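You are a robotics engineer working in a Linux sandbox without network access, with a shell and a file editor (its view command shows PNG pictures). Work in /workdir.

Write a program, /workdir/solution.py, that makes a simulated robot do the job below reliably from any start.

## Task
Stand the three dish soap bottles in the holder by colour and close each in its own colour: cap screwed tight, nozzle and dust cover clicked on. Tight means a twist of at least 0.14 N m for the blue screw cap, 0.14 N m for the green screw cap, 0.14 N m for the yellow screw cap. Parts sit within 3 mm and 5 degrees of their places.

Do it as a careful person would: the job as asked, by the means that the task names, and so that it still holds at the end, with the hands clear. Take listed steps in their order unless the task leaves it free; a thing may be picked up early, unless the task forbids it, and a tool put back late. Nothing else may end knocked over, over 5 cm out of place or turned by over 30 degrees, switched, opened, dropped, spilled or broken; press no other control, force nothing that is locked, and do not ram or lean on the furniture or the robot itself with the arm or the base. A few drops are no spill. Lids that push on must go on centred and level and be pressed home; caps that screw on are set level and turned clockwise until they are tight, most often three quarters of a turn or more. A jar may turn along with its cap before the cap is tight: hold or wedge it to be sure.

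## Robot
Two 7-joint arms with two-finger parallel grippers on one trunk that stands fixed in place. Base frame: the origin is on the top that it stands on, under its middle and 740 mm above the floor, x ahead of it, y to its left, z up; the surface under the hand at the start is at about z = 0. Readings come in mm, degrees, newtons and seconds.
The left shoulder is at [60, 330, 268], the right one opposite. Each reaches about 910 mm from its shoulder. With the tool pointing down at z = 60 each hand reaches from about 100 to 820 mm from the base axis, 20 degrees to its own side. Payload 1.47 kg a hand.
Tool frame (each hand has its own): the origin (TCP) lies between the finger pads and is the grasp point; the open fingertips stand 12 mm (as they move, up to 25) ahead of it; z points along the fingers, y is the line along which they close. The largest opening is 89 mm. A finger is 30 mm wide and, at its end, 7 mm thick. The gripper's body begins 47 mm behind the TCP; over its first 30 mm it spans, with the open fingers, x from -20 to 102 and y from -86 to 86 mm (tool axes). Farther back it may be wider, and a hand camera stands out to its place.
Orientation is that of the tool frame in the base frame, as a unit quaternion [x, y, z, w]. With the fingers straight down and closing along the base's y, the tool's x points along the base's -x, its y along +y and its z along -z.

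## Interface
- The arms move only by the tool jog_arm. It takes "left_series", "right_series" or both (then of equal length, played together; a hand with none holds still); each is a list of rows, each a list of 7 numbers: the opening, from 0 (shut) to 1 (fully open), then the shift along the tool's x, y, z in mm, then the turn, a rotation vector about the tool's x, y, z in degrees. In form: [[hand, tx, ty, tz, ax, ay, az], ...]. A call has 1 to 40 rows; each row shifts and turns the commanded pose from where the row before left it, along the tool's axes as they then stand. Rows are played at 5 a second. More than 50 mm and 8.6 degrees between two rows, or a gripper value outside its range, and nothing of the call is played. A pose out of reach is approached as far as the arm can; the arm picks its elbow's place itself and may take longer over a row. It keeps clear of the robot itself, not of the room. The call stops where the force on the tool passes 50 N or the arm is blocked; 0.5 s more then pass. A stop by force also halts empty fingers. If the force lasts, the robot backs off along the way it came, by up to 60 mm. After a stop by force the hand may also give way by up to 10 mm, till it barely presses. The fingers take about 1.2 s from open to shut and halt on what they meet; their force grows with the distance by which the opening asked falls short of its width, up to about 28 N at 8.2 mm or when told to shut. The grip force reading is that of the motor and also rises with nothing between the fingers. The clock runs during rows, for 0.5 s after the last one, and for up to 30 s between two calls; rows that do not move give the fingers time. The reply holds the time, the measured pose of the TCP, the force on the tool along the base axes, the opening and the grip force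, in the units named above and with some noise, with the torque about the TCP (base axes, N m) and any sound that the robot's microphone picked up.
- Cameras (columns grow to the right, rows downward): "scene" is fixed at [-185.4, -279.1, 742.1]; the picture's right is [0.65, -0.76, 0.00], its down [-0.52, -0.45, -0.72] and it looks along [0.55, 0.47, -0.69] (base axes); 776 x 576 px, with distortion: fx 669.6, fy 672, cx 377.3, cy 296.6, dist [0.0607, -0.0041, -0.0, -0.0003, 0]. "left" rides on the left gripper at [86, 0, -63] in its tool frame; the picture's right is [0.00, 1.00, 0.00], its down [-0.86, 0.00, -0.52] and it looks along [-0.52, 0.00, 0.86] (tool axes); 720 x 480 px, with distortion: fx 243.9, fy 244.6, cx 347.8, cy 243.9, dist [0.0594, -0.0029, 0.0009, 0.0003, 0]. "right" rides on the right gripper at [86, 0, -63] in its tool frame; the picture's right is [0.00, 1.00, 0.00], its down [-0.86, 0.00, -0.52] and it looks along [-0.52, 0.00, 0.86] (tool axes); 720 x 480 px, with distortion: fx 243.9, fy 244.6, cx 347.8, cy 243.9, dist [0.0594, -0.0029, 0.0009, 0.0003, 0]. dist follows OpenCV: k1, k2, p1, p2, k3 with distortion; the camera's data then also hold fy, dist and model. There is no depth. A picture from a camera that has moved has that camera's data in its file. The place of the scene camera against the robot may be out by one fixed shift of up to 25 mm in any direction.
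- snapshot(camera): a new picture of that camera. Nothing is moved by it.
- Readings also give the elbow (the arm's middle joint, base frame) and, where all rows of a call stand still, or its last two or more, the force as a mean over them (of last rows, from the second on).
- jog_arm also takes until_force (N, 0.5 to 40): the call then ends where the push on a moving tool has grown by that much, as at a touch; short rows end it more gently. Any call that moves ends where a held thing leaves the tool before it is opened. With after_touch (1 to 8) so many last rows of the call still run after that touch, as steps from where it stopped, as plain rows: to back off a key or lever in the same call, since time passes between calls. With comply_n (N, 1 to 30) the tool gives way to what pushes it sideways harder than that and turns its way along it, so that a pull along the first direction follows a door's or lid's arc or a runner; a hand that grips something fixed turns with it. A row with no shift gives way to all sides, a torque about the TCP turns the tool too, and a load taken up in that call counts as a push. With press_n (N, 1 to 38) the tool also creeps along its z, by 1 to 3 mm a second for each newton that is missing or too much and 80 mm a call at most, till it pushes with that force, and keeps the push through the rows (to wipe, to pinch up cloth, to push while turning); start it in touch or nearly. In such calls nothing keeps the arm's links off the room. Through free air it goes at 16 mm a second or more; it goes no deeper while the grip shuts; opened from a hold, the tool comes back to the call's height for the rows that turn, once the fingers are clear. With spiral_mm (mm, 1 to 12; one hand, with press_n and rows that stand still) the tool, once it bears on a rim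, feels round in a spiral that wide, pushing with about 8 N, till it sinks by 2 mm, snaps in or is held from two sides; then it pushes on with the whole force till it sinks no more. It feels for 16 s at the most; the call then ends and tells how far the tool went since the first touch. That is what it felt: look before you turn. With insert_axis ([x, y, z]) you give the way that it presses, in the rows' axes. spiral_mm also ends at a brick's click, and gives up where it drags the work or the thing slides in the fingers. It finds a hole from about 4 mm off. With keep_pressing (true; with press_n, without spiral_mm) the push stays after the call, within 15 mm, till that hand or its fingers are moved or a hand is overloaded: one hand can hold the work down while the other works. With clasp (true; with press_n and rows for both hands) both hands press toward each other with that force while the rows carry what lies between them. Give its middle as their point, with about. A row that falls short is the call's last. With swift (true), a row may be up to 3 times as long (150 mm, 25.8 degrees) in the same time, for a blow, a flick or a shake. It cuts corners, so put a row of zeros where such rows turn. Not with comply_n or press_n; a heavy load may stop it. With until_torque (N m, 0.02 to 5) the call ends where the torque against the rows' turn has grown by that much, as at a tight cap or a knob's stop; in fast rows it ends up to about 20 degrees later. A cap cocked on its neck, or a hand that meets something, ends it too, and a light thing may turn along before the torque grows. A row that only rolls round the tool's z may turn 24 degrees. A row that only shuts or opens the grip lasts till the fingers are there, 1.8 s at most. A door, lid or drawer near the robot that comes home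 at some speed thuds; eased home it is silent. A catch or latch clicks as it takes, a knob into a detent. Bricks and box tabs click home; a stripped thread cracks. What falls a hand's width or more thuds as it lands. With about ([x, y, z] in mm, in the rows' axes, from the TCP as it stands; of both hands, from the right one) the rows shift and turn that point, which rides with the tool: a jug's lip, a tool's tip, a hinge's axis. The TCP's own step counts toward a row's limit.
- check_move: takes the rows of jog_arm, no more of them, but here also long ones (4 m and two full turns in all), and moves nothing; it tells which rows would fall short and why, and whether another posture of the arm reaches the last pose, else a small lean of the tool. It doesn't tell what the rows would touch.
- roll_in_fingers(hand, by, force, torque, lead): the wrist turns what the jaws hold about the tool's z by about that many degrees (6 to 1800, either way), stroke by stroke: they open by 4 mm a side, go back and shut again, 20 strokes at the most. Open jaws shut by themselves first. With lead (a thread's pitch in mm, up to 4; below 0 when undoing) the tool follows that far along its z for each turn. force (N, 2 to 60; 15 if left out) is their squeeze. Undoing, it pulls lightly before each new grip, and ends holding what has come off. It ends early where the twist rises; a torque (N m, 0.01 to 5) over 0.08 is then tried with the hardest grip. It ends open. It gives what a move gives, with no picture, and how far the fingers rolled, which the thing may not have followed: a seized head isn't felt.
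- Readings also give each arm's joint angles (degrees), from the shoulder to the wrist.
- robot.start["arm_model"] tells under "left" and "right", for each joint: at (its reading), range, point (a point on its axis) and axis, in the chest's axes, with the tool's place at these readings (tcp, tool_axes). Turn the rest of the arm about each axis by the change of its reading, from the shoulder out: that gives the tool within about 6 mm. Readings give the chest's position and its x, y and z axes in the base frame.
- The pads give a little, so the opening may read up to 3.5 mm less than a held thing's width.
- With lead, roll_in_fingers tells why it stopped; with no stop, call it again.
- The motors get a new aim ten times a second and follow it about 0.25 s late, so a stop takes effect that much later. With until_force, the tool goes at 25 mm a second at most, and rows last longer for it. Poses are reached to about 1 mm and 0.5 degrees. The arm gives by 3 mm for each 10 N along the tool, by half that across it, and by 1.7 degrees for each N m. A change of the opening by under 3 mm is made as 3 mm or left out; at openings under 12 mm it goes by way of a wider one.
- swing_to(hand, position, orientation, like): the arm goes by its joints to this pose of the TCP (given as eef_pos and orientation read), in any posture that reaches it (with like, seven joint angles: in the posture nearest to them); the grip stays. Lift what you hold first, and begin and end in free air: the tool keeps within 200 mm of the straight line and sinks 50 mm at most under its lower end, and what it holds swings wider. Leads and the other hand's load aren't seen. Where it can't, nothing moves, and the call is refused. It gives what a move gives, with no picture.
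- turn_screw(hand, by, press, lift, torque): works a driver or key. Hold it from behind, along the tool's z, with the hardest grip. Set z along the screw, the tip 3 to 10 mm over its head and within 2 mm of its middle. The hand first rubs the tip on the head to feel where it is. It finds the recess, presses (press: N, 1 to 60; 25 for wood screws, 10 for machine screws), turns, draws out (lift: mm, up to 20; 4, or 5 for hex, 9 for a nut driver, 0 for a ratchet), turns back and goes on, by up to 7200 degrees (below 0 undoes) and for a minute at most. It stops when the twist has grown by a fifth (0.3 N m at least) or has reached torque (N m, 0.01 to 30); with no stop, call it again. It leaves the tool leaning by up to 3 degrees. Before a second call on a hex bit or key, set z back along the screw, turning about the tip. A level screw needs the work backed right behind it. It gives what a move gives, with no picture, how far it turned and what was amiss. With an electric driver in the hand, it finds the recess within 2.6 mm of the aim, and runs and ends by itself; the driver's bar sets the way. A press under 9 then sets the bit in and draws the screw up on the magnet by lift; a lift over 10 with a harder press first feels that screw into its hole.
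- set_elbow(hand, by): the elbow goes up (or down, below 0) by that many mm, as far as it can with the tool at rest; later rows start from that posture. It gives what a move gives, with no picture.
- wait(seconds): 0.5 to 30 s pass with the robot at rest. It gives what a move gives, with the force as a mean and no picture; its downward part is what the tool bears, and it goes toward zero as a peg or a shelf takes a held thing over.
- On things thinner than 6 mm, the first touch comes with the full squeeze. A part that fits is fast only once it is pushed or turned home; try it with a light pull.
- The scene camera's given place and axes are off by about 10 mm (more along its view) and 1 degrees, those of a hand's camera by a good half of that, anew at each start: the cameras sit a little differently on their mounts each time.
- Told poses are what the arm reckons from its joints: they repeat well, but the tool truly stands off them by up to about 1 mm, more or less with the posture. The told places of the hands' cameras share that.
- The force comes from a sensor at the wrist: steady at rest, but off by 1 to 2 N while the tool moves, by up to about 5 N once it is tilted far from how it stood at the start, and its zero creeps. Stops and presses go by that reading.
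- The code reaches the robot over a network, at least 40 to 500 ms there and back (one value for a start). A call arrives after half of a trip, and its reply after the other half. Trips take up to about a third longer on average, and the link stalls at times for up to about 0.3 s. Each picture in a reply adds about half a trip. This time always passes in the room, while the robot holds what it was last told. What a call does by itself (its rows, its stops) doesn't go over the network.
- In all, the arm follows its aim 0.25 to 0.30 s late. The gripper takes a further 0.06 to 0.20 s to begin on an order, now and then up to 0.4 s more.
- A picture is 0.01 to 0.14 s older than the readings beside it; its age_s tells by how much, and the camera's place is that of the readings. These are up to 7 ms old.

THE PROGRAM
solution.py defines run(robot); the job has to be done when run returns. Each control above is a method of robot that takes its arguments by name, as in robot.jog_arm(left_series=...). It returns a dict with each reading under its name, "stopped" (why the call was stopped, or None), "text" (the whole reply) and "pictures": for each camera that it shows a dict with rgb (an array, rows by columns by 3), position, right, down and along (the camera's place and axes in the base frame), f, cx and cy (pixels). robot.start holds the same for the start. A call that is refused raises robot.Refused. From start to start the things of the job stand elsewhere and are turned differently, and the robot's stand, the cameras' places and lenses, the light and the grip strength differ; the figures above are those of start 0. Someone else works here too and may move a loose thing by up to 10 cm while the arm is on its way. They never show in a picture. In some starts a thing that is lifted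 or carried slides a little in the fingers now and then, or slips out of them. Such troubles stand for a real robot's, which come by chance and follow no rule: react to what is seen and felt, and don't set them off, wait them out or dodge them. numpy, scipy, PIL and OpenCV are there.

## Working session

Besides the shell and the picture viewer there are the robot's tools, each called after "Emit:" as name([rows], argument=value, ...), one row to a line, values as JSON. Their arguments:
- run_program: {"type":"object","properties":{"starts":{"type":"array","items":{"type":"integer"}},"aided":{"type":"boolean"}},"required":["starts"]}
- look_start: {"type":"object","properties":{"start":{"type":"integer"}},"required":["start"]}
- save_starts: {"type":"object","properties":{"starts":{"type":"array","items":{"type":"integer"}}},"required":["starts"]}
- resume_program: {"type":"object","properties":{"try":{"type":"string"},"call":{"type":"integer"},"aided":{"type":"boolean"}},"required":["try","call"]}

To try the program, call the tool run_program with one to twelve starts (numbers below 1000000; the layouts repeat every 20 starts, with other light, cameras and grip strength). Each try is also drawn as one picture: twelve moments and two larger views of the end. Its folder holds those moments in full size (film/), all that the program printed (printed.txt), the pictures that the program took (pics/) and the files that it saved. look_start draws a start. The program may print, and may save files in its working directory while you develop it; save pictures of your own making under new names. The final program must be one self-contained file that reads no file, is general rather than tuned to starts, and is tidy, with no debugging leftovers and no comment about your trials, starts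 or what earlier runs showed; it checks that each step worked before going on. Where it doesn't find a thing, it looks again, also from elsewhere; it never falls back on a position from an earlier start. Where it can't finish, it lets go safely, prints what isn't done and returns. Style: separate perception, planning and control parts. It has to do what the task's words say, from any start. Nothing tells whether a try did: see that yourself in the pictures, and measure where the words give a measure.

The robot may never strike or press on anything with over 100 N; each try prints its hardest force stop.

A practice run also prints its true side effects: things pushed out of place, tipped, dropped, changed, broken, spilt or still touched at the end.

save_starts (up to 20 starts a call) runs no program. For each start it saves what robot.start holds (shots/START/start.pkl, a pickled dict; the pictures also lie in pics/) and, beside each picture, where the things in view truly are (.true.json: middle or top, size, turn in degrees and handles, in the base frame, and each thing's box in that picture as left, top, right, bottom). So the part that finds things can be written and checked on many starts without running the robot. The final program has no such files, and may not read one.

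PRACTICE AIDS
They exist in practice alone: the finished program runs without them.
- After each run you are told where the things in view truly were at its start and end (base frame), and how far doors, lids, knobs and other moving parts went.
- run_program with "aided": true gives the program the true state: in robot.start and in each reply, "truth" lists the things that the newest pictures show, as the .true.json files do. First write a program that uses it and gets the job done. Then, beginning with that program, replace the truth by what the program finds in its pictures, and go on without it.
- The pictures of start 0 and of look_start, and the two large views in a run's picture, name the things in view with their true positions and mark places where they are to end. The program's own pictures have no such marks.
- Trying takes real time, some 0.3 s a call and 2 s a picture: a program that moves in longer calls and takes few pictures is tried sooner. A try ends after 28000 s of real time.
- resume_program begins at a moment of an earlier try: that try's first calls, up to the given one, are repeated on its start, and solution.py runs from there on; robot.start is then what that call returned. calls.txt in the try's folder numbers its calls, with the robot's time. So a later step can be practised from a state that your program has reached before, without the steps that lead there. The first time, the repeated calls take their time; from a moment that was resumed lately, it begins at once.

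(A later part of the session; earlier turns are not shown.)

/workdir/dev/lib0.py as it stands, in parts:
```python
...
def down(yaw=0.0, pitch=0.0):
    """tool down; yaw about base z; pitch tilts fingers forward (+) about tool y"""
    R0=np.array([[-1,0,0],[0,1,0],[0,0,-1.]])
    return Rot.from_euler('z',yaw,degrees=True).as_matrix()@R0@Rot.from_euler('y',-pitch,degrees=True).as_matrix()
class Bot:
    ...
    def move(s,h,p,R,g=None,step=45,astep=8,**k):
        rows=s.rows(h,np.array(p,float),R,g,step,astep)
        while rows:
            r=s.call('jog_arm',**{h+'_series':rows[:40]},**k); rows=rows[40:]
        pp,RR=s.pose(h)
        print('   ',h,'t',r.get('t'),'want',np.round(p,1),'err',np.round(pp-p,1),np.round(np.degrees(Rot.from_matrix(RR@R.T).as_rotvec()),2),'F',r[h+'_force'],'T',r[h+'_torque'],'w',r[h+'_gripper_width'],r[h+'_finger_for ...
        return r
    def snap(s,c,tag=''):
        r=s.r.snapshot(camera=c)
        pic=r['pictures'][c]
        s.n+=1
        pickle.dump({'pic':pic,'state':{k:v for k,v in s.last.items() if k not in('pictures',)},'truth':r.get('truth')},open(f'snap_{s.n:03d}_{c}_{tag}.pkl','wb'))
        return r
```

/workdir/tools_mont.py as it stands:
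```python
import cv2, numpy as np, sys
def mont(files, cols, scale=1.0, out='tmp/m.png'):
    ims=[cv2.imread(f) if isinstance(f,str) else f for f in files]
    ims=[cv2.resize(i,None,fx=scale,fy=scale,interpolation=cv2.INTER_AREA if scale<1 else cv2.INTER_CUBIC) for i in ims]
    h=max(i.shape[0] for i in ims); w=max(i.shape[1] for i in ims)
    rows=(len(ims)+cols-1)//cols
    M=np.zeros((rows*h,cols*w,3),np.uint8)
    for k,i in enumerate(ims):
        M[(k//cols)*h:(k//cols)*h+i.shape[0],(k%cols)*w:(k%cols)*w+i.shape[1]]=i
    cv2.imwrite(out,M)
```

View /workdir/tmp/m0.png

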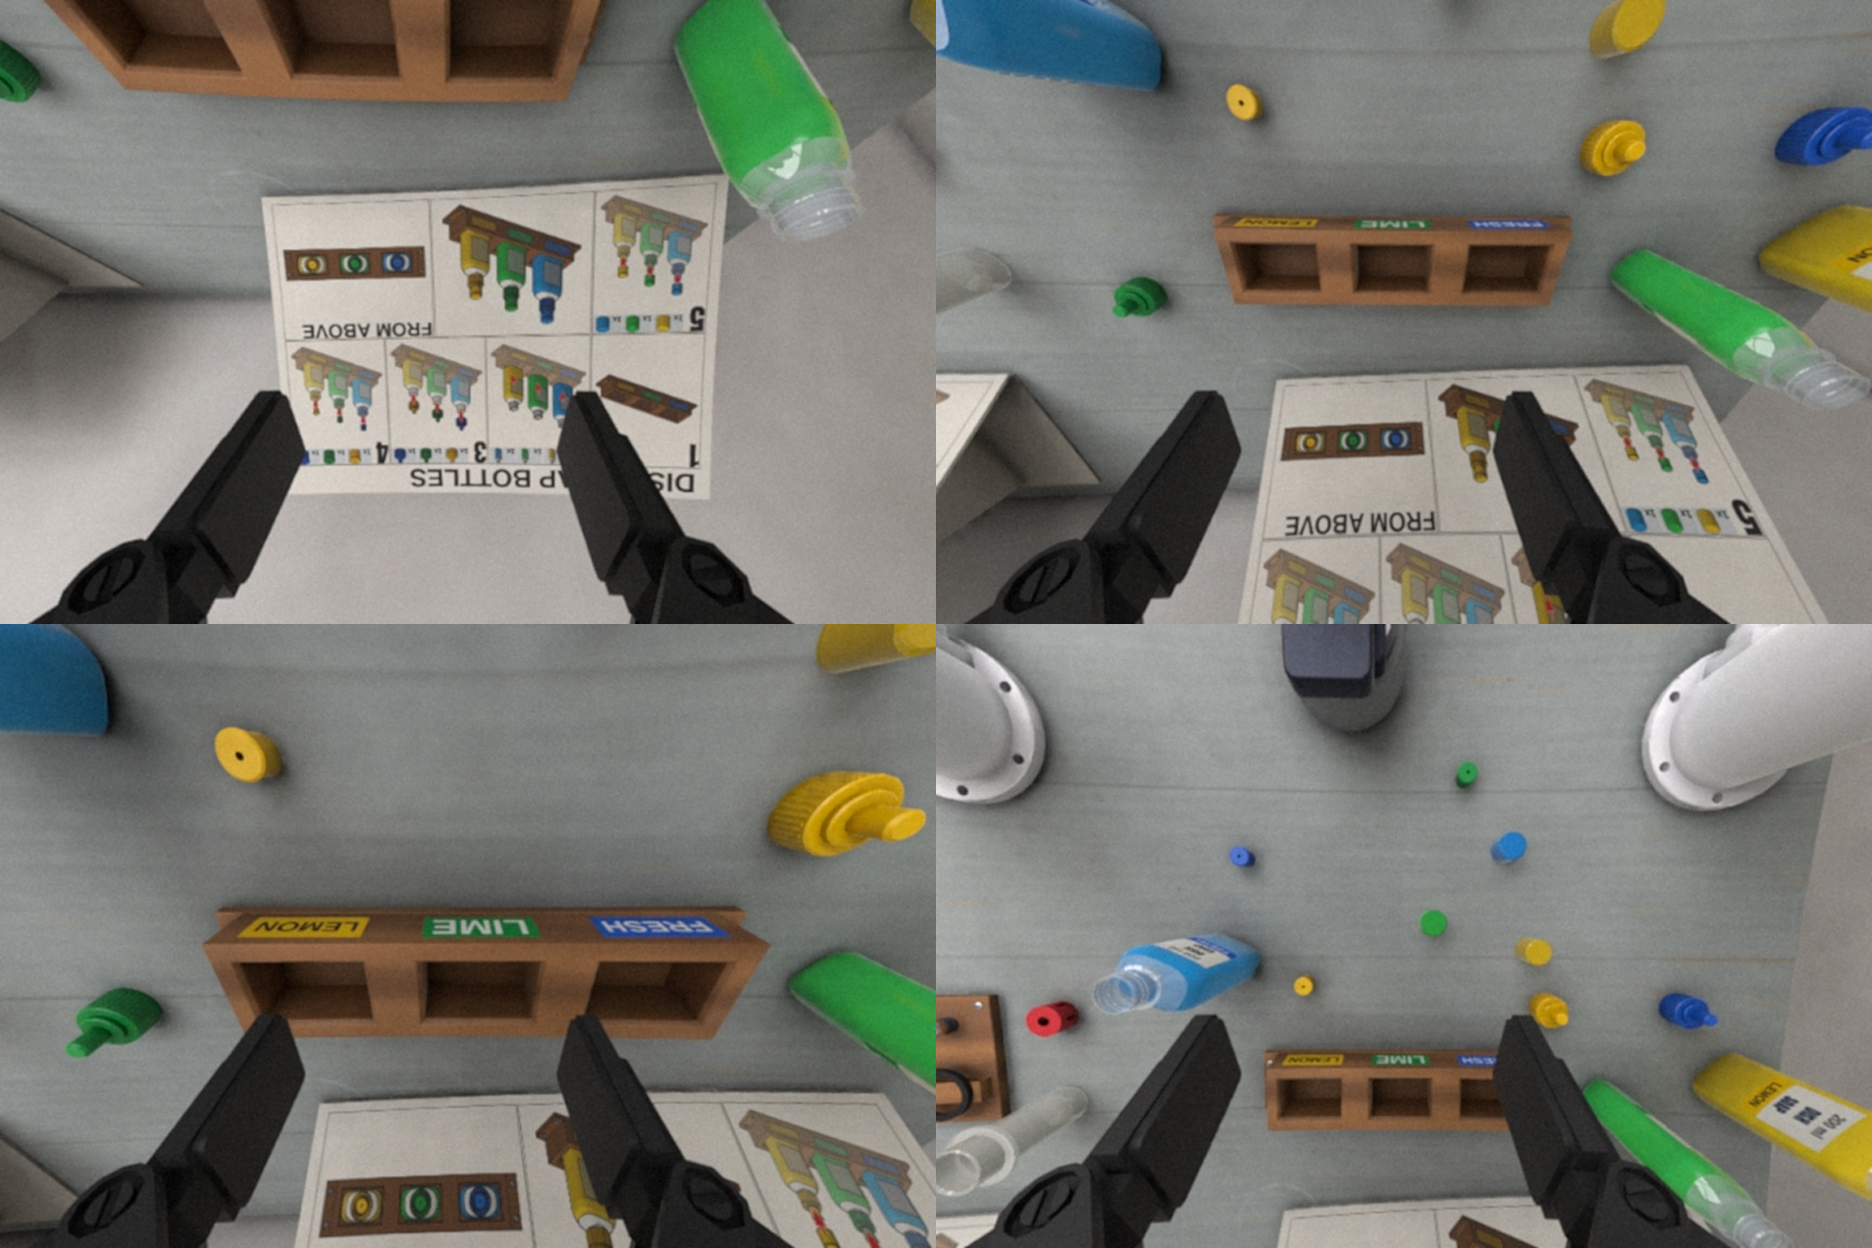

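View /workdir/tmp/m1.png

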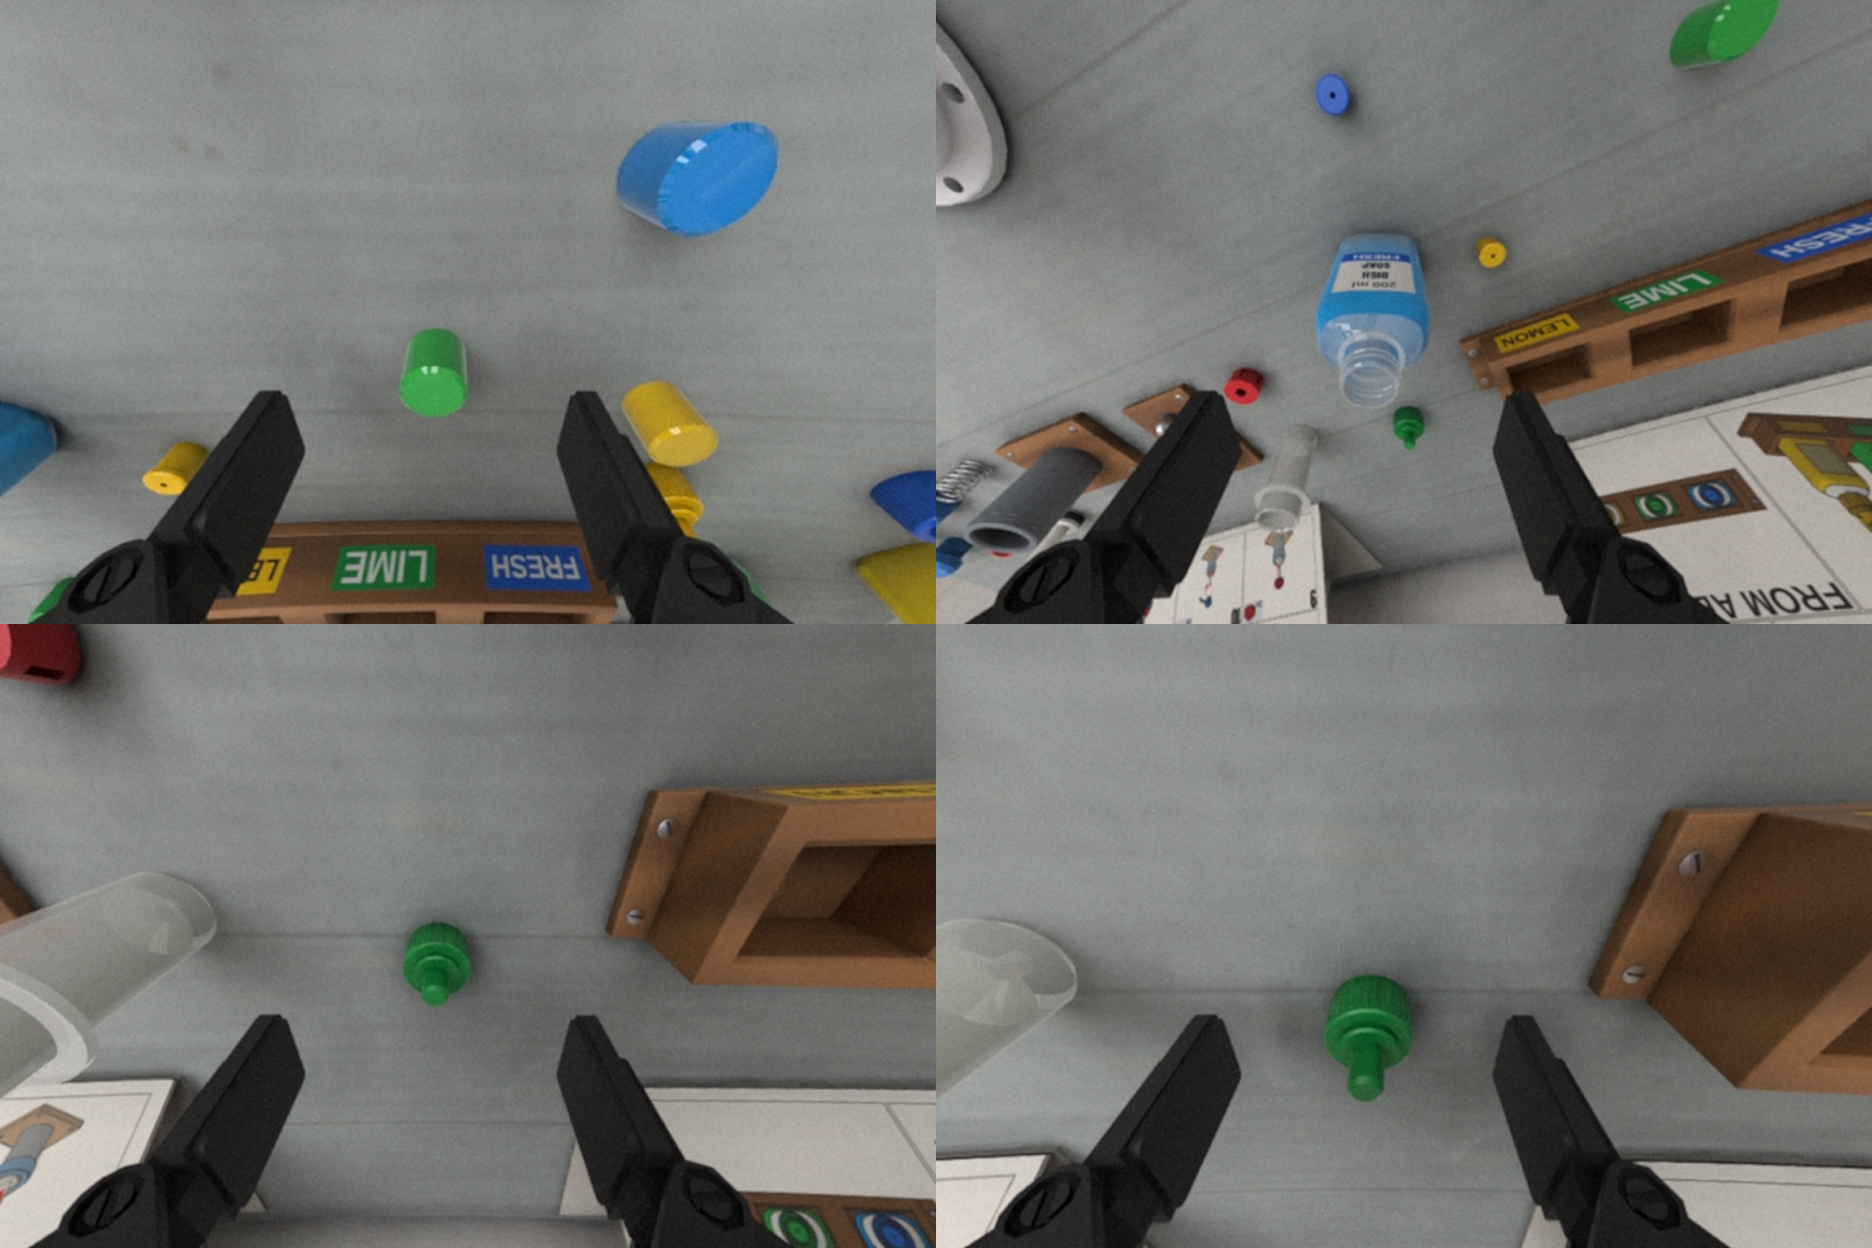

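```bash
cd /workdir; python3 - <<'E'
import pickle, numpy as np
from scipy.spatial.transform import Rotation as Rot
for s in range(0,20,2):
    d=pickle.load(open(f'shots/{s}/start.pkl','rb'))
    for h in ['left','right']:
        p=d['pictures'][h]; R=Rot.from_quat(d[h+'_orientation']).as_matrix()
        print(s,h,np.round(R.T@(p['position']-d[h+'_eef_pos']),1),np.round(R.T@p['along'],3),np.round(R.T@p['right'],3),p['f'],p['fy'],p['cx'],p['cy'],p['dist'],p['rgb'].shape)
E
python3 -c "
from tools_mont import *
ims=[cv2.imread(f'shots/{i}/pics/000_right.png')[240:480,60:660] for i in range(12)]
mont(ims,3,0.8,'tmp/m0.png')
"
cat dev/lib0.py > solution.py; cat >> solution.py <<'E'
def run(robot):
    b=Bot(robot)
    b.move('right',[380,40,260],down(0)); b.snap('right','h')
    for (p,y,t) in [([380,40,170],0,0),([380,40,170],60,0),([380,40,170],100,0),([380,40,170],-60,0),([380,40,170],-100,0),([380,40,200],-160,0),([380,40,200],-90,-25),([380,40,200],0,-25),([400,20,100],0,-25),([390,20,80],0,0),([380,20,80],-45,0),([380,20,80],45,0),([340,30,60],0,20)]:
        b.move('right',p,down(y,t)); b.snap('right','h')
    b.move('right',[340,30,250],down(0,0))
    b.move('right',[400,-300,300],down(0,0))
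    b.move('left',[380,300,260],down(0,0))
    for (p,y,t) in [([380,60,240],0,0),([380,40,170],0,0),([380,40,170],60,0),([380,40,170],100,0),([380,40,170],-60,0),([380,40,170],-100,0),([380,40,200],0,-25),([390,20,80],0,0)]:
        b.move('left',p,down(y,t)); b.snap('left','h')
E
```

```text
0 left [ 86.5  -0.3 -62.9] [-0.518 -0.     0.855] [-0.001  1.    -0.   ] 243.9 244.6 347.8 243.9 [ 0.0594 -0.0029  0.0009  0.0003  0.    ] (480, 720, 3)
0 right [ 86.6   1.1 -62.7] [-0.517 -0.001  0.856] [-0.     1.     0.001] 243.9 244.6 347.8 243.9 [ 0.0594 -0.0029  0.0009  0.0003  0.    ] (480, 720, 3)
2 left [ 86.2   0.7 -63.2] [-0.517 -0.003  0.856] [-0.002  1.     0.002] 243.9 244.6 347.8 243.9 [ 0.0594 -0.0029  0.0009  0.0003  0.    ] (480, 720, 3)
2 right [ 85.1  -0.8 -62.7] [-0.516 -0.002  0.856] [-0.002  1.     0.001] 243.9 244.6 347.8 243.9 [ 0.0594 -0.0029  0.0009  0.0003  0.    ] (480, 720, 3)
4 left [ 85.9  -0.7 -63.2] [-0.518  0.003  0.855] [ 0.001  1.    -0.003] 243.9 244.6 347.8 243.9 [ 0.0594 -0.0029  0.0009  0.0003  0.    ] (480, 720, 3)
4 right [ 84.4  -0.4 -57.2] [-0.518  0.003  0.855] [ 0.001  1.    -0.003] 243.9 244.6 347.8 243.9 [ 0.0594 -0.0029  0.0009  0.0003  0.    ] (480, 720, 3)
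6 left [ 86.   0. -63.] [-0.518  0.002  0.856] [ 0.002  1.    -0.001] 243.9 244.6 347.8 243.9 [ 0.0594 -0.0029  0.0009  0.0003  0.    ] (480, 720, 3)
6 right [ 87.   -1.1 -62.6] [-0.518  0.002  0.856] [ 0.001  1.    -0.001] 243.9 244.6 347.8 243.9 [ 0.0594 -0.0029  0.0009  0.0003  0.    ] (480, 720, 3)
8 left [ 86.4   0.3 -63.2] [-0.518 -0.002  0.855] [-0.001  1.     0.001] 243.9 244.6 347.8 243.9 [ 0.0594 -0.0029  0.0009  0.0003  0.    ] (480, 720, 3)
8 right [ 85.1  -0.2 -62.7] [-0.518 -0.002  0.856] [-0.002  1.     0.002] 243.9 244.6 347.8 243.9 [ 0.0594 -0.0029  0.0009  0.0003  0.    ] (480, 720, 3)
10 left [ 86.3   0.2 -63.1] [-0.517 -0.     0.856] [-0.  1. -0.] 243.9 244.6 347.8 243.9 [ 0.0594 -0.0029  0.0009  0.0003  0.    ] (480, 720, 3)
10 right [ 85.5  -0.1 -62.9] [-0.518  0.     0.855] [ 0.001  1.    -0.   ] 243.9 244.6 347.8 243.9 [ 0.0594 -0.0029  0.0009  0.0003  0.    ] (480, 720, 3)
12 left [ 86.3  -0.1 -63. ] [-0.516  0.001  0.856] [ 0.     1.    -0.001] 243.9 244.6 347.8 243.9 [ 0.0594 -0.0029  0.0009  0.0003  0.    ] (480, 720, 3)
12 right [ 86.6   1.  -62.8] [-0.517  0.     0.856] [0.001 1.    0.   ] 243.9 244.6 347.8 243.9 [ 0.0594 -0.0029  0.0009  0.0003  0.    ] (480, 720, 3)
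14 left [ 86.   -0.2 -63.3] [-0.516 -0.001  0.857] [-0.002  1.     0.   ] 243.9 244.6 347.8 243.9 [ 0.0594 -0.0029  0.0009  0.0003  0.    ] (480, 720, 3)
14 right [ 87.1  -0.4 -62.8] [-0.517 -0.001  0.856] [-0.002  1.     0.   ] 243.9 244.6 347.8 243.9 [ 0.0594 -0.0029  0.0009  0.0003  0.    ] (480, 720, 3)
16 left [ 86.5   0.3 -63.3] [-0.517  0.     0.856] [-0.     1.    -0.001] 243.9 244.6 347.8 243.9 [ 0.0594 -0.0029  0.0009  0.0003  0.    ] (480, 720, 3)
16 right [ 85.1  -0.6 -62.9] [-0.517  0.001  0.856] [-0.001  1.    -0.001] 243.9 244.6 347.8 243.9 [ 0.0594 -0.0029  0.0009  0.0003  0.    ] (480, 720, 3)
18 left [ 85.6   0.  -63.2] [-0.516  0.001  0.857] [ 0.001  1.    -0.   ] 243.9 244.6 347.8 243.9 [ 0.0594 -0.0029  0.0009  0.0003  0.    ] (480, 720, 3)
18 right [ 87.7  -0.9 -62.7] [-0.517  0.001  0.856] [0.001 1.    0.   ] 243.9 244.6 347.8 243.9 [ 0.0594 -0.0029  0.0009  0.0003  0.    ] (480, 720, 3)
```

Emit:
run_program(starts=[0])

```text
start 0: the program ran to its end; ended at 63 s after 47 calls; force stops 0; side effects: none; picture: runs/003_start0/film.png
truly, at the start (base frame, mm): blue dish soap bottle middle [261.0, -121.0, 69.0], turned -115.0 degrees; green dish soap bottle middle [413.0, 267.0, 69.0], turned 55.0 degrees; yellow dish soap bottle middle [382.0, 373.0, 69.0], turned -43.0 degrees; blue screw cap middle [311.0, 326.0, 18.0], turned -68.0 degrees; blue nozzle middle [165.0, -101.0, 9.0], turned 86.0 degrees; blue dust cover middle [155.0, 150.0, 13.0], turned -84.0 degrees; green screw cap middle [431.0, -169.0, 18.0], turned -109.0 degrees; green nozzle middle [90.0, 109.0, 9.0], turned 19.0 degrees; green dust cover middle [226.0, 80.0, 13.0], turned 13.0 degrees; yellow screw cap middle [313.0, 198.0, 18.0],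 turned -101.0 degrees; yellow nozzle middle [289.0, -46.0, 9.0], turned -115.0 degrees; yellow dust cover middle [253.0, 180.0, 13.0], turned -158.0 degrees; pump barrel middle [410.0, -285.0, 42.0], turned -90.0 degrees; ball cage middle [320.0, -285.0, 9.0], turned -90.0 degrees; leaflet middle [617.0, 144.0, 133.0], turned -86.0 degrees; gasket middle [387.0, -375.0, 19.0], turned -90.0 degrees
truly, at the end (base frame, mm): blue dish soap bottle middle [261.0, -121.0, 69.0], turned -115.0 degrees; green dish soap bottle middle [413.0, 267.0, 69.0], turned 55.0 degrees; yellow dish soap bottle middle [382.0, 373.0, 69.0], turned -43.0 degrees; blue screw cap middle [311.0, 326.0, 18.0], turned -68.0 degrees; blue nozzle middle [165.0, -101.0, 9.0], turned 86.0 degrees; blue dust cover middle [155.0, 150.0, 13.0], turned -84.0 degrees; green screw cap middle [431.0, -169.0, 18.0], turned -109.0 degrees; green nozzle middle [90.0, 109.0, 9.0], turned 19.0 degrees; green dust cover middle [226.0, 80.0, 13.0], turned 13.0 degrees; yellow screw cap middle [313.0, 198.0, 18.0], turned -101.0 degrees; yellow nozzle middle [289.0, -46.0, 9.0], turned -115.0 degrees; yellow dust cover middle [253.0, 180.0, 13.0], turned -158.0 degrees; leaflet middle [617.0, 144.0, 133.0], turned -86.0 degrees; pump barrel middle [410.0, -285.0, 42.0], turned -90.0 degrees; gasket middle [387.0, -375.0, 19.0], turned -90.0 degrees; valve ball middle [325.0, -375.0, 19.0], turned -90.0 degrees
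ht t 37.6 want [340  30  60] err [ 0.3  0.6 -0.9] [ 0.29  0.08 -0.3 ] F [0.3, 0.1, 0.3] T [-0.01, 0.06, 0.0] w 88.8 0.1 q [-20.0, 95.5, 97.0, 134.9, -107.8, 106.4, -69.1]
>> jog_arm {} pics [] stopped None
    right t 39.7 want [340  30 250] err [-0.9  0.6  1. ] [ 0.   -0.23  0.11] F [0.1, -0.1, 0.0] T [0.01, 0.01, 0.0] w 88.8 0.1 q [-10.7, 87.0, 122.8, 109.8, -74.7, 119.4, -76.2]
>> jog_arm {} pics [] stopped None
    right t 42.1 want [ 400 -300  300] err [0.8 0.  0.6] [-0.23  0.23  0.11] F [0.3, -0.2, 0.1] T [0.02, 0.05, 0.0] w 88.8 0.1 q [-52.3, 98.8, 143.7, 120.5, -64.8, 140.0, -104.4]
>> jog_arm {} pics [] stopped None
    left t 45.3 want [380 300 260] err [-0.1  0.7  0.4] [ 0.    0.11 -0.11] F [-0.2, 0.0, 0.1] T [0.0, -0.03, 0.01] w 88.8 0.0 q [-23.8, -33.7, 23.8, 139.4, 13.6, 72.6, 172.1]
>> jog_arm {} pics [] stopped None
    left t 47.4 want [380  60 240] err [ 0.4  0.  -1.2] [0.23 0.11 0.  ] F [0.0, 0.2, 0.0] T [-0.04, 0.0, 0.01] w 88.8 0.1 q [-57.3, -64.2, 66.9, 120.6, 56.0, 94.8, 175.2]
>> jog_arm {} pics [] stopped None
    left t 48.7 want [380  40 170] err [ 0.3 16.2 55.1] [0.   0.11 0.  ] F [-0.2, -0.1, 0.1] T [0.0, -0.02, 0.01] w 88.8 0.0 q [-57.0, -64.7, 68.5, 121.7, 57.4, 93.4, 175.4]
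>> jog_arm {} pics [] stopped None
    left t 50.9 want [380  40 170] err [ 0.9 15.3 55.2] [ -0.06   0.1  -60.  ] F [-0.3, -0.1, 0.1] T [0.01, -0.04, 0.01] w 88.8 0.0 q [-57.2, -64.7, 68.6, 121.5, 57.4, 93.4, 175.5]
>> jog_arm {} pics [] stopped None
    left t 52.2 want [380  40 170] err [ 0.9 15.3 55.2] [-1.e-01  8.e-02 -1.e+02] F [-0.2, 0.0, 0.1] T [-0.01, -0.03, 0.01] w 88.8 0.0 q [-57.1, -64.7, 68.6, 121.5, 57.4, 93.4, 175.5]
>> jog_arm {} pics [] stopped None
    left t 54.9 want [380  40 170] err [-0.3  0.  -0.8] [0.   0.   0.16] F [-0.1, 0.0, 0.1] T [0.0, -0.01, 0.01] w 88.8 0.1 q [-53.7, -57.1, 78.3, 125.8, 56.7, 79.7, 120.2]
>> jog_arm {} pics [] stopped None
    left t 57.3 want [380  40 170] err [0.1 0.  0. ] [-0.09 -0.07 -0.23] F [0.0, 0.0, 0.2] T [0.0, -0.01, 0.0] w 88.8 0.0 q [-51.6, -49.5, 79.8, 126.5, 51.2, 73.7, 83.6]
>> jog_arm {} pics [] stopped None
    left t 61.0 want [380  40 200] err [-0.5 -0.7  0. ] [ 0.22 -0.29 -0.05] F [-0.3, 0.3, 0.0] T [-0.05, -0.05, 0.02] w 88.8 0.0 q [-79.8, -60.0, 83.2, 102.7, 57.2, 114.1, 175.3]
>> jog_arm {} pics [] stopped None
    left t 62.9 want [390  20  80] err [-4.5  8.  46.4] [-0.11  9.76  0.23] F [-0.3, 0.1, 0.0] T [-0.03, -0.05, 0.01] w 88.8 0.1 q [-67.4, -69.5, 83.2, 117.8, 68.0, 95.9, 174.5]
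```

View /workdir/tmp/m0.png

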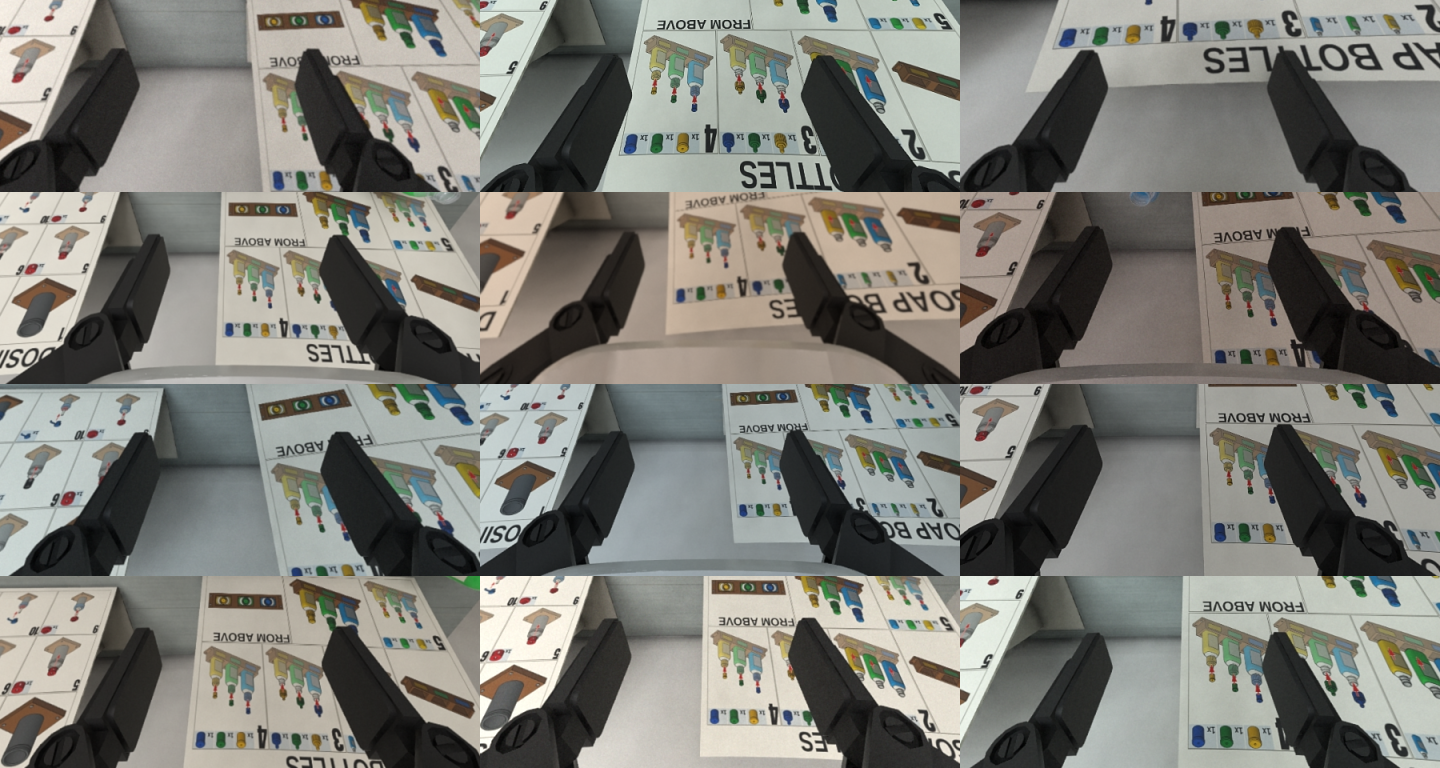

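```bash
cd /workdir; python3 - <<'E'
import pickle, numpy as np
from scipy.spatial.transform import Rotation as Rot
for s in range(0,20):
    d=pickle.load(open(f'shots/{s}/start.pkl','rb'))
    o=[]
    for h in ['left','right']:
        p=d['pictures'][h]; R=Rot.from_quat(d[h+'_orientation']).as_matrix()
        o.append(f"{np.round(R.T@(p['position']-d[h+'_eef_pos']),1)} {p['f']} {p['cx']} {p['dist'][0]}")
    p=d['pictures']['scene']
    print(s,o,p['f'],p['cx'],p['rgb'].shape, d['left_joint angles'],d['right_joint angles'])
E
grep -v '>>' runs/003_start0/printed.txt | sed 's/F \[.*q /q /' | head -18
```

```text
0 ['[ 86.5  -0.3 -62.9] 243.9 347.8 0.0594', '[ 86.6   1.1 -62.7] 243.9 347.8 0.0594'] 669.6 377.3 (576, 776, 3) [-39.8, -15.5, -11.1, 121.8, -3.1, 73.5, 130.2] [30.0, -5.4, -0.5, 117.1, -0.1, 68.2, -150.5]
1 ['[ 86.4  -0.3 -63.2] 243.9 347.8 0.0594', '[ 86.3   1.  -62.9] 243.9 347.8 0.0594'] 778.9 377.3 (576, 776, 3) [36.1, -27.2, -17.5, 131.8, -7.9, 74.5, -157.4] [83.3, -17.4, -50.7, 119.0, -14.0, 72.8, -141.9]
2 ['[ 86.2   0.7 -63.2] 243.9 347.8 0.0594', '[ 85.1  -0.8 -62.7] 243.9 347.8 0.0594'] 778.9 377.3 (576, 776, 3) [-58.8, -18.5, 33.6, 121.1, 10.2, 74.6, 150.9] [10.3, 17.9, 28.2, 85.1, -8.5, 79.1, -141.1]
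3 ['[ 85.7   0.2 -63.3] 243.9 347.8 0.0594', '[ 87.6  -0.4 -62.9] 243.9 347.8 0.0594'] 778.9 377.3 (576, 776, 3) [38.7, -18.6, -15.4, 124.2, -5.1, 73.9, -154.5] [62.4, -26.4, -24.6, 125.1, -10.8, 79.5, -137.9]
4 ['[ 85.9  -0.7 -63.2] 243.9 347.8 0.0594', '[ 84.4  -0.4 -57.2] 243.9 347.8 0.0594'] 778.9 377.3 (576, 776, 3) [72.7, -27.2, -42.9, 124.0, -18.7, 77.2, -142.7] [6.5, 5.4, 23.3, 97.5, -2.2, 77.5, -149.8]
5 ['[ 86.2   0.  -63.3] 243.9 347.8 0.0594', '[ 88.9   0.6 -61.9] 243.9 347.8 0.0594'] 711.8 377.3 (576, 776, 3) [39.9, -9.8, -12.7, 122.9, -2.3, 66.7, -151.8] [82.4, -24.8, -51.5, 125.9, -20.3, 71.3, -139.6]
6 ['[ 86.   0. -63.] 243.9 347.8 0.0594', '[ 87.   -1.1 -62.6] 243.9 347.8 0.0594'] 606.4 377.3 (576, 776, 3) [37.8, -21.4, -15.5, 122.8, -5.8, 78.0, -155.5] [80.3, -30.9, -50.4, 129.0, -24.4, 73.4, -138.4]
7 ['[ 86.1  -0.6 -63.3] 243.9 347.8 0.0594', '[ 87.4   0.7 -62.5] 243.9 347.8 0.0594'] 778.9 377.3 (576, 776, 3) [38.7, -18.0, -15.3, 125.6, -5.0, 71.7, -154.5] [61.0, -24.7, -22.8, 121.1, -9.5, 81.9, -138.7]
8 ['[ 86.4   0.3 -63.2] 243.9 347.8 0.0594', '[ 85.1  -0.2 -62.7] 243.9 347.8 0.0594'] 569.3 377.3 (576, 776, 3) [63.4, -38.8, -34.7, 121.5, -21.0, 91.9, -145.7] [82.7, -23.7, -50.7, 122.9, -18.9, 73.6, -140.1]
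9 ['[ 85.6  -0.3 -63.4] 243.9 347.8 0.0594', '[ 87.4  -0.1 -62.7] 243.9 347.8 0.0594'] 759.7 377.3 (576, 776, 3) [-33.6, -15.8, -17.5, 122.2, -4.9, 73.0, 131.1] [48.8, -15.4, -10.8, 122.2, -3.0, 73.0, -140.7]
10 ['[ 86.3   0.2 -63.1] 243.9 347.8 0.0594', '[ 85.5  -0.1 -62.9] 243.9 347.8 0.0594'] 701.3 377.3 (576, 776, 3) [106.9, -46.3, -82.6, 104.6, -46.1, 85.1, -147.4] [52.8, -18.6, -15.1, 122.5, -5.0, 75.5, -140.4]
11 ['[ 86.2  -0.4 -62.9] 243.9 347.8 0.0594', '[ 87.5   0.5 -62.5] 243.9 347.8 0.0594'] 778.9 377.3 (576, 776, 3) [61.5, -28.3, -24.3, 126.3, -11.4, 80.0, -138.2] [83.5, -18.2, -52.2, 123.3, -15.4, 68.7, -141.6]
12 ['[ 86.3  -0.1 -63. ] 243.9 347.8 0.0594', '[ 86.6   1.  -62.8] 243.9 347.8 0.0594'] 778.9 377.3 (576, 776, 3) [63.3, -29.7, -25.7, 126.9, -12.6, 80.5, -137.4] [48.0, -16.3, -10.2, 115.6, -2.9, 80.5, -141.1]
13 ['[ 86.4  -0.2 -63.1] 243.9 347.8 0.0594', '[ 86.9   1.2 -62.9] 243.9 347.8 0.0594'] 665.7 377.3 (576, 776, 3) [61.6, -37.5, -24.5, 125.8, -14.7, 89.2, -138.1] [83.4, -19.0, -51.9, 123.0, -15.8, 69.7, -141.4]
14 ['[ 86.   -0.2 -63.3] 243.9 347.8 0.0594', '[ 87.1  -0.4 -62.8] 243.9 347.8 0.0594'] 778.9 377.3 (576, 776, 3) [38.3, -20.2, -15.9, 126.7, -5.7, 72.8, -155.0] [61.4, -32.5, -24.8, 127.6, -13.1, 82.7, -138.1]
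15 ['[ 86.   -0.3 -63.4] 243.9 347.8 0.0594', '[ 86.9   1.  -62.7] 243.9 347.8 0.0594'] 778.9 377.3 (576, 776, 3) [36.9, -24.8, -16.9, 128.7, -7.2, 75.2, -156.6] [49.7, -20.8, -13.4, 123.2, -4.8, 77.1, -141.7]
16 ['[ 86.5   0.3 -63.3] 243.9 347.8 0.0594', '[ 85.1  -0.6 -62.9] 243.9 347.8 0.0594'] 763.3 377.3 (576, 776, 3) [61.7, -31.9, -24.9, 127.6, -13.0, 81.9, -138.0] [83.2, -19.8, -50.9, 120.4, -15.9, 73.1, -141.1]
17 ['[ 86.2   0.4 -63.2] 243.9 347.8 0.0594', '[ 85.3  -0.7 -62.8] 243.9 347.8 0.0594'] 746.0 377.3 (576, 776, 3) [45.1, -10.0, -16.8, 116.6, -2.9, 73.0, -150.5] [60.7, -26.7, -23.0, 123.3, -10.2, 81.7, -138.6]
18 ['[ 85.6   0.  -63.2] 243.9 347.8 0.0594', '[ 87.7  -0.9 -62.7] 243.9 347.8 0.0594'] 643.9 377.3 (576, 776, 3) [36.8, -13.9, 0.8, 119.2, 0.2, 74.7, -142.6] [59.4, -41.5, -23.2, 126.9, -15.2, 92.3, -139.0]
19 ['[ 86.3  -0.3 -63.6] 243.9 347.8 0.0594', '[ 86.9   1.3 -63.1] 243.9 347.8 0.0594'] 645.7 377.3 (576, 776, 3) [70.9, -32.4, -50.2, 122.7, -24.7, 80.4, -150.1] [82.8, -28.4, -48.9, 119.4, -21.4, 80.8, -138.8]
    right t 1.5 want [380  40 260] err [-0.3  0.7  0.5] [-0.11  0.    0.  ] q [39.0, 2.8, 10.5, 108.3, -0.7, 69.0, -130.3]
    right t 3.4 want [380  40 170] err [ 0.3  0.1 -1.5] [-0.11  0.11  0.  ] q [38.6, 7.6, 10.9, 118.1, -1.8, 54.6, -129.6]
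    right t 6.4 want [380  40 170] err [ 1.2 -0.9  0.9] [ 0.37 -0.18  0.1 ] q [-17.3, 19.2, 71.1, 117.7, -21.7, 57.3, -175.3]
    right t 8.7 want [380  40 170] err [-0.4  0.4  0.6] [ 0.16  0.01 -6.76] q [-13.3, 94.8, 115.1, 111.3, -85.2, 114.9, -175.3]
    right t 13.8 want [380  40 170] err [-0.8  0.2  0.5] [-0.21 -0.14 -0.  ] q [-15.3, 89.2, 111.4, 111.2, -81.2, 109.9, -22.4]
    right t 15.9 want [380  40 170] err [-0.2 -0.1 -0.3] [-0.07  0.09  0.18] q [-16.2, 87.6, 110.3, 111.3, -79.8, 108.0, 17.0]
    right t 18.7 want [380  40 200] err [ 0.  -0.2  0.2] [ 0.11  0.02 -0.19] q [-16.2, 82.4, 111.4, 109.0, -75.3, 107.3, 76.6]
    right t 21.9 want [380  40 200] err [-0.1  0.1 -0.2] [0.15 0.07 0.43] q [-32.4, 99.3, 113.6, 127.2, -84.6, 89.3, 3.6]
    right t 25.4 want [380  40 200] err [0.2 0.3 0. ] [ 0.15  0.29 -0.39] q [-9.1, 92.3, 115.3, 90.0, -64.4, 116.7, -87.3]
    right t 27.1 want [400  20 100] err [-0.1 -1.1  0.2] [-0.34 -0.04  0.07] q [-15.6, 100.3, 107.4, 96.0, -72.6, 112.1, -93.4]
    right t 29.1 want [390  20  80] err [ 0.2  0.6 -0.4] [ 0.   -0.34  0.23] q [-22.1, 97.6, 102.7, 118.4, -91.1, 104.7, -84.9]
    right t 31.4 want [380  20  80] err [ 0.3 -0.5  0.6] [ 0.21 -0.09 -0.18] q [-22.5, 98.1, 102.9, 120.0, -90.7, 105.0, -38.3]
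    right t 35.0 want [380  20  80] err [ 0.2 -0.4 -0.2] [-0.19  0.17  0.18] q [-22.2, 97.9, 102.7, 119.6, -90.5, 105.0, -128.8]
    right t 37.6 want [340  30  60] err [ 0.3  0.6 -0.9] [ 0.29  0.08 -0.3 ] q [-20.0, 95.5, 97.0, 134.9, -107.8, 106.4, -69.1]
    right t 39.7 want [340  30 250] err [-0.9  0.6  1. ] [ 0.   -0.23  0.11] q [-10.7, 87.0, 122.8, 109.8, -74.7, 119.4, -76.2]
    right t 42.1 want [ 400 -300  300] err [0.8 0.  0.6] [-0.23  0.23  0.11] q [-52.3, 98.8, 143.7, 120.5, -64.8, 140.0, -104.4]
    left t 45.3 want [380 300 260] err [-0.1  0.7  0.4] [ 0.    0.11 -0.11] q [-23.8, -33.7, 23.8, 139.4, 13.6, 72.6, 172.1]
    left t 47.4 want [380  60 240] err [ 0.4  0.  -1.2] [0.23 0.11 0.  ] q [-57.3, -64.2, 66.9, 120.6, 56.0, 94.8, 175.2]
```

```bash
cd /workdir; cat > dev/cam.py <<'E'
import numpy as np, cv2, pickle, glob
from scipy.spatial.transform import Rotation as Rot
def load(run,pat='*'):
    return [pickle.load(open(f,'rb')) for f in sorted(glob.glob(f'{run}/snap_{pat}.pkl'))]
class Cam:
    def __init__(s,pic,off=None,intr=None):
        s.rgb=pic['rgb']
        R=np.stack([pic['right'],pic['down'],pic['along']],1)
        u,_,vt=np.linalg.svd(R); s.R0=u@vt; s.c0=np.array(pic['position'],float)
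        s.K=np.array([pic['f'],pic['fy'],pic['cx'],pic['cy']]); s.d=np.array(pic['dist'],float)
        s.set(np.zeros(6) if off is None else off)
    def set(s,off):
        s.c=s.c0+s.R0@off[:3]; s.R=s.R0@Rot.from_rotvec(np.radians(off[3:6])).as_matrix()
        return s
    def proj(s,P,K=None,d=None):
        K=s.K if K is None else K; d=s.d if d is None else d
        q=(np.asarray(P,float)-s.c)@s.R
        x=q[...,0]/q[...,2]; y=q[...,1]/q[...,2]; r2=x*x+y*y
        k=1+r2*(d[0]+r2*(d[1]+r2*d[4]))
        xd=x*k+2*d[2]*x*y+d[3]*(r2+2*x*x); yd=y*k+d[2]*(r2+2*y*y)+2*d[3]*x*y
        return np.stack([K[0]*xd+K[2],K[1]*yd+K[3]],-1)
    def ray(s,uv):
        uv=np.asarray(uv,float); d=s.d
        xd=(uv[...,0]-s.K[2])/s.K[0]; yd=(uv[...,1]-s.K[3])/s.K[1]; x,y=xd,yd
        for _ in range(12):
            r2=x*x+y*y; k=1+r2*(d[0]+r2*(d[1]+r2*d[4]))
            x,y=(xd-2*d[2]*x*y-d[3]*(r2+2*x*x))/k,(yd-d[2]*(r2+2*y*y)-2*d[3]*x*y)/k
        r=np.stack([x,y,np.ones_like(x)],-1)@s.R.T
        return r/np.linalg.norm(r,axis=-1,keepdims=True)
    def onz(s,uv,z):
        r=s.ray(uv); return s.c+r*((z-s.c[2])/r[...,2])[...,None]
    def ortho(s,x0,x1,y0,y1,z,res=1.0):
        X,Y=np.meshgrid(np.arange(x1,x0,-res),np.arange(y1,y0,-res),indexing='ij')
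        uv=s.proj(np.stack([X,Y,np.full_like(X,z)],-1)).astype(np.float32)
        return cv2.remap(s.rgb,uv[...,0],uv[...,1],cv2.INTER_CUBIC)
E
cat > dev/ba.py <<'E'
import sys; sys.path.insert(0,'/workdir/dev')
from cam import *
from scipy.optimize import least_squares
def ba(S,free_intr=False,off0=np.zeros(6),verbose=True):
    cams=[Cam(s['pic']) for s in S]
    sift=cv2.SIFT_create(contrastThreshold=0.02)
    F=[]
    for c in cams:
        g=cv2.resize(cv2.cvtColor(c.rgb,cv2.COLOR_RGB2GRAY),None,fx=2,fy=2,interpolation=cv2.INTER_CUBIC)
        k,d=sift.detectAndCompute(g,None); F.append(((np.array([p.pt for p in k])-0.75)/2,d))
    M=[]
    bf=cv2.BFMatcher()
    for i in range(len(S)):
        for j in range(i):
            for a,b in bf.knnMatch(F[i][1],F[j][1],k=2):
                if a.distance<0.7*b.distance:
                    u,v=F[i][0][a.queryIdx],F[j][0][a.trainIdx]
                    if np.linalg.norm(u-v)>8: M.append((i,j,*u,*v))
    M=np.array(M); I=M[:,0].astype(int); J=M[:,1].astype(int)
    K0=cams[0].K.copy(); d0=cams[0].d.copy()
    def res(p):
        r1=np.zeros((len(M),3)); r2=r1.copy(); c1=r1.copy(); c2=r1.copy()
        for k,c in enumerate(cams):
            c.set(p[:6])
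            if free_intr: c.K=K0*[1+p[6]/100,1+p[6]/100,1,1]+[0,0,p[7],p[8]]; c.d=d0+[p[9]/100,0,0,0,0]
            r1[I==k]=c.ray(M[I==k,2:4]); c1[I==k]=c.c; r2[J==k]=c.ray(M[J==k,4:6]); c2[J==k]=c.c
        b=c2-c1; b/=np.linalg.norm(b,axis=1,keepdims=True)
        n1=np.cross(b,r1); n2=np.cross(b,r2)
        return (n1*r2).sum(1)/np.sqrt((n1**2).sum(1)+(n2**2).sum(1))*244
    p=np.r_[off0,np.zeros(4 if free_intr else 0)]
    for sc in [5,2,0.7,0.3]:
        o=least_squares(res,p,loss='cauchy',f_scale=sc); p=o.x
    r=res(p)
    if verbose: print(len(M),(abs(r)<1).sum(),np.median(abs(r)).round(3),np.round(p,2))
    return p
if __name__=='__main__':
    for pat in sys.argv[2:]:
        S=load(sys.argv[1],pat); ba(S); ba(S,True)
E
python3 dev/ba.py runs/003_start0 '*right*' '*left*'; python3 dev/ba.py runs/002_start0 '*right*'
cat dev/lib0.py > solution.py; cat >> solution.py <<'E'
def run(robot):
    b=Bot(robot)
    b.move('left',[400,400,320],down(0,0))
    b.move('right',[360,20,260],down(0)); b.snap('right','h')
    for (p,y,t) in [([360,20,190],0,0),([360,20,190],-60,0),([360,20,190],-110,0),([360,20,200],-160,0),([360,20,200],-90,-25),([360,20,200],0,-25),([360,60,240],20,15),([300,-40,200],-20,-10),([370,20,110],0,0)]:
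        b.move('right',p,down(y,t)); b.snap('right','h')
    b.move('right',[340,30,250],down(0,0))
    b.move('right',[400,-300,300],down(0,0))
    for (p,y,t) in [([360,60,260],0,0),([360,40,190],0,0),([360,40,190],60,0),([360,40,190],110,0),([360,40,200],160,0),([360,40,200],90,-25),([360,40,200],0,-25),([360,20,240],-10,15),([370,20,110],0,0)]:
        b.move('left',p,down(y,t)); b.snap('left','h')
E
```

```text
4205 1830 4.461 [ 6.57 -1.24  0.76 -0.66  0.36 -0.2 ]
4205 4205 0.0 [ 8.04937450e+05  4.92601496e+06 -1.56266884e+07  1.67300000e+01
 -6.81000000e+00  2.21300000e+01  2.26784846e+07 -8.38449040e+05
  1.25406710e+05  5.54791670e+05]
2176 1525 0.237 [ 0.52  2.95  5.65 -0.1   0.24  0.45]
2176 2176 0.0 [-3.28011600e+04  1.47806246e+07 -2.45340812e+07  2.53600000e+01
  2.13600000e+01 -7.80300000e+01  3.64736320e+07 -1.16937008e+06
  1.23464820e+05  7.69971760e+05]
Still running in the background as job /tmp/bash_jobs.1000/bf79ed50387b (pid 1125).
```

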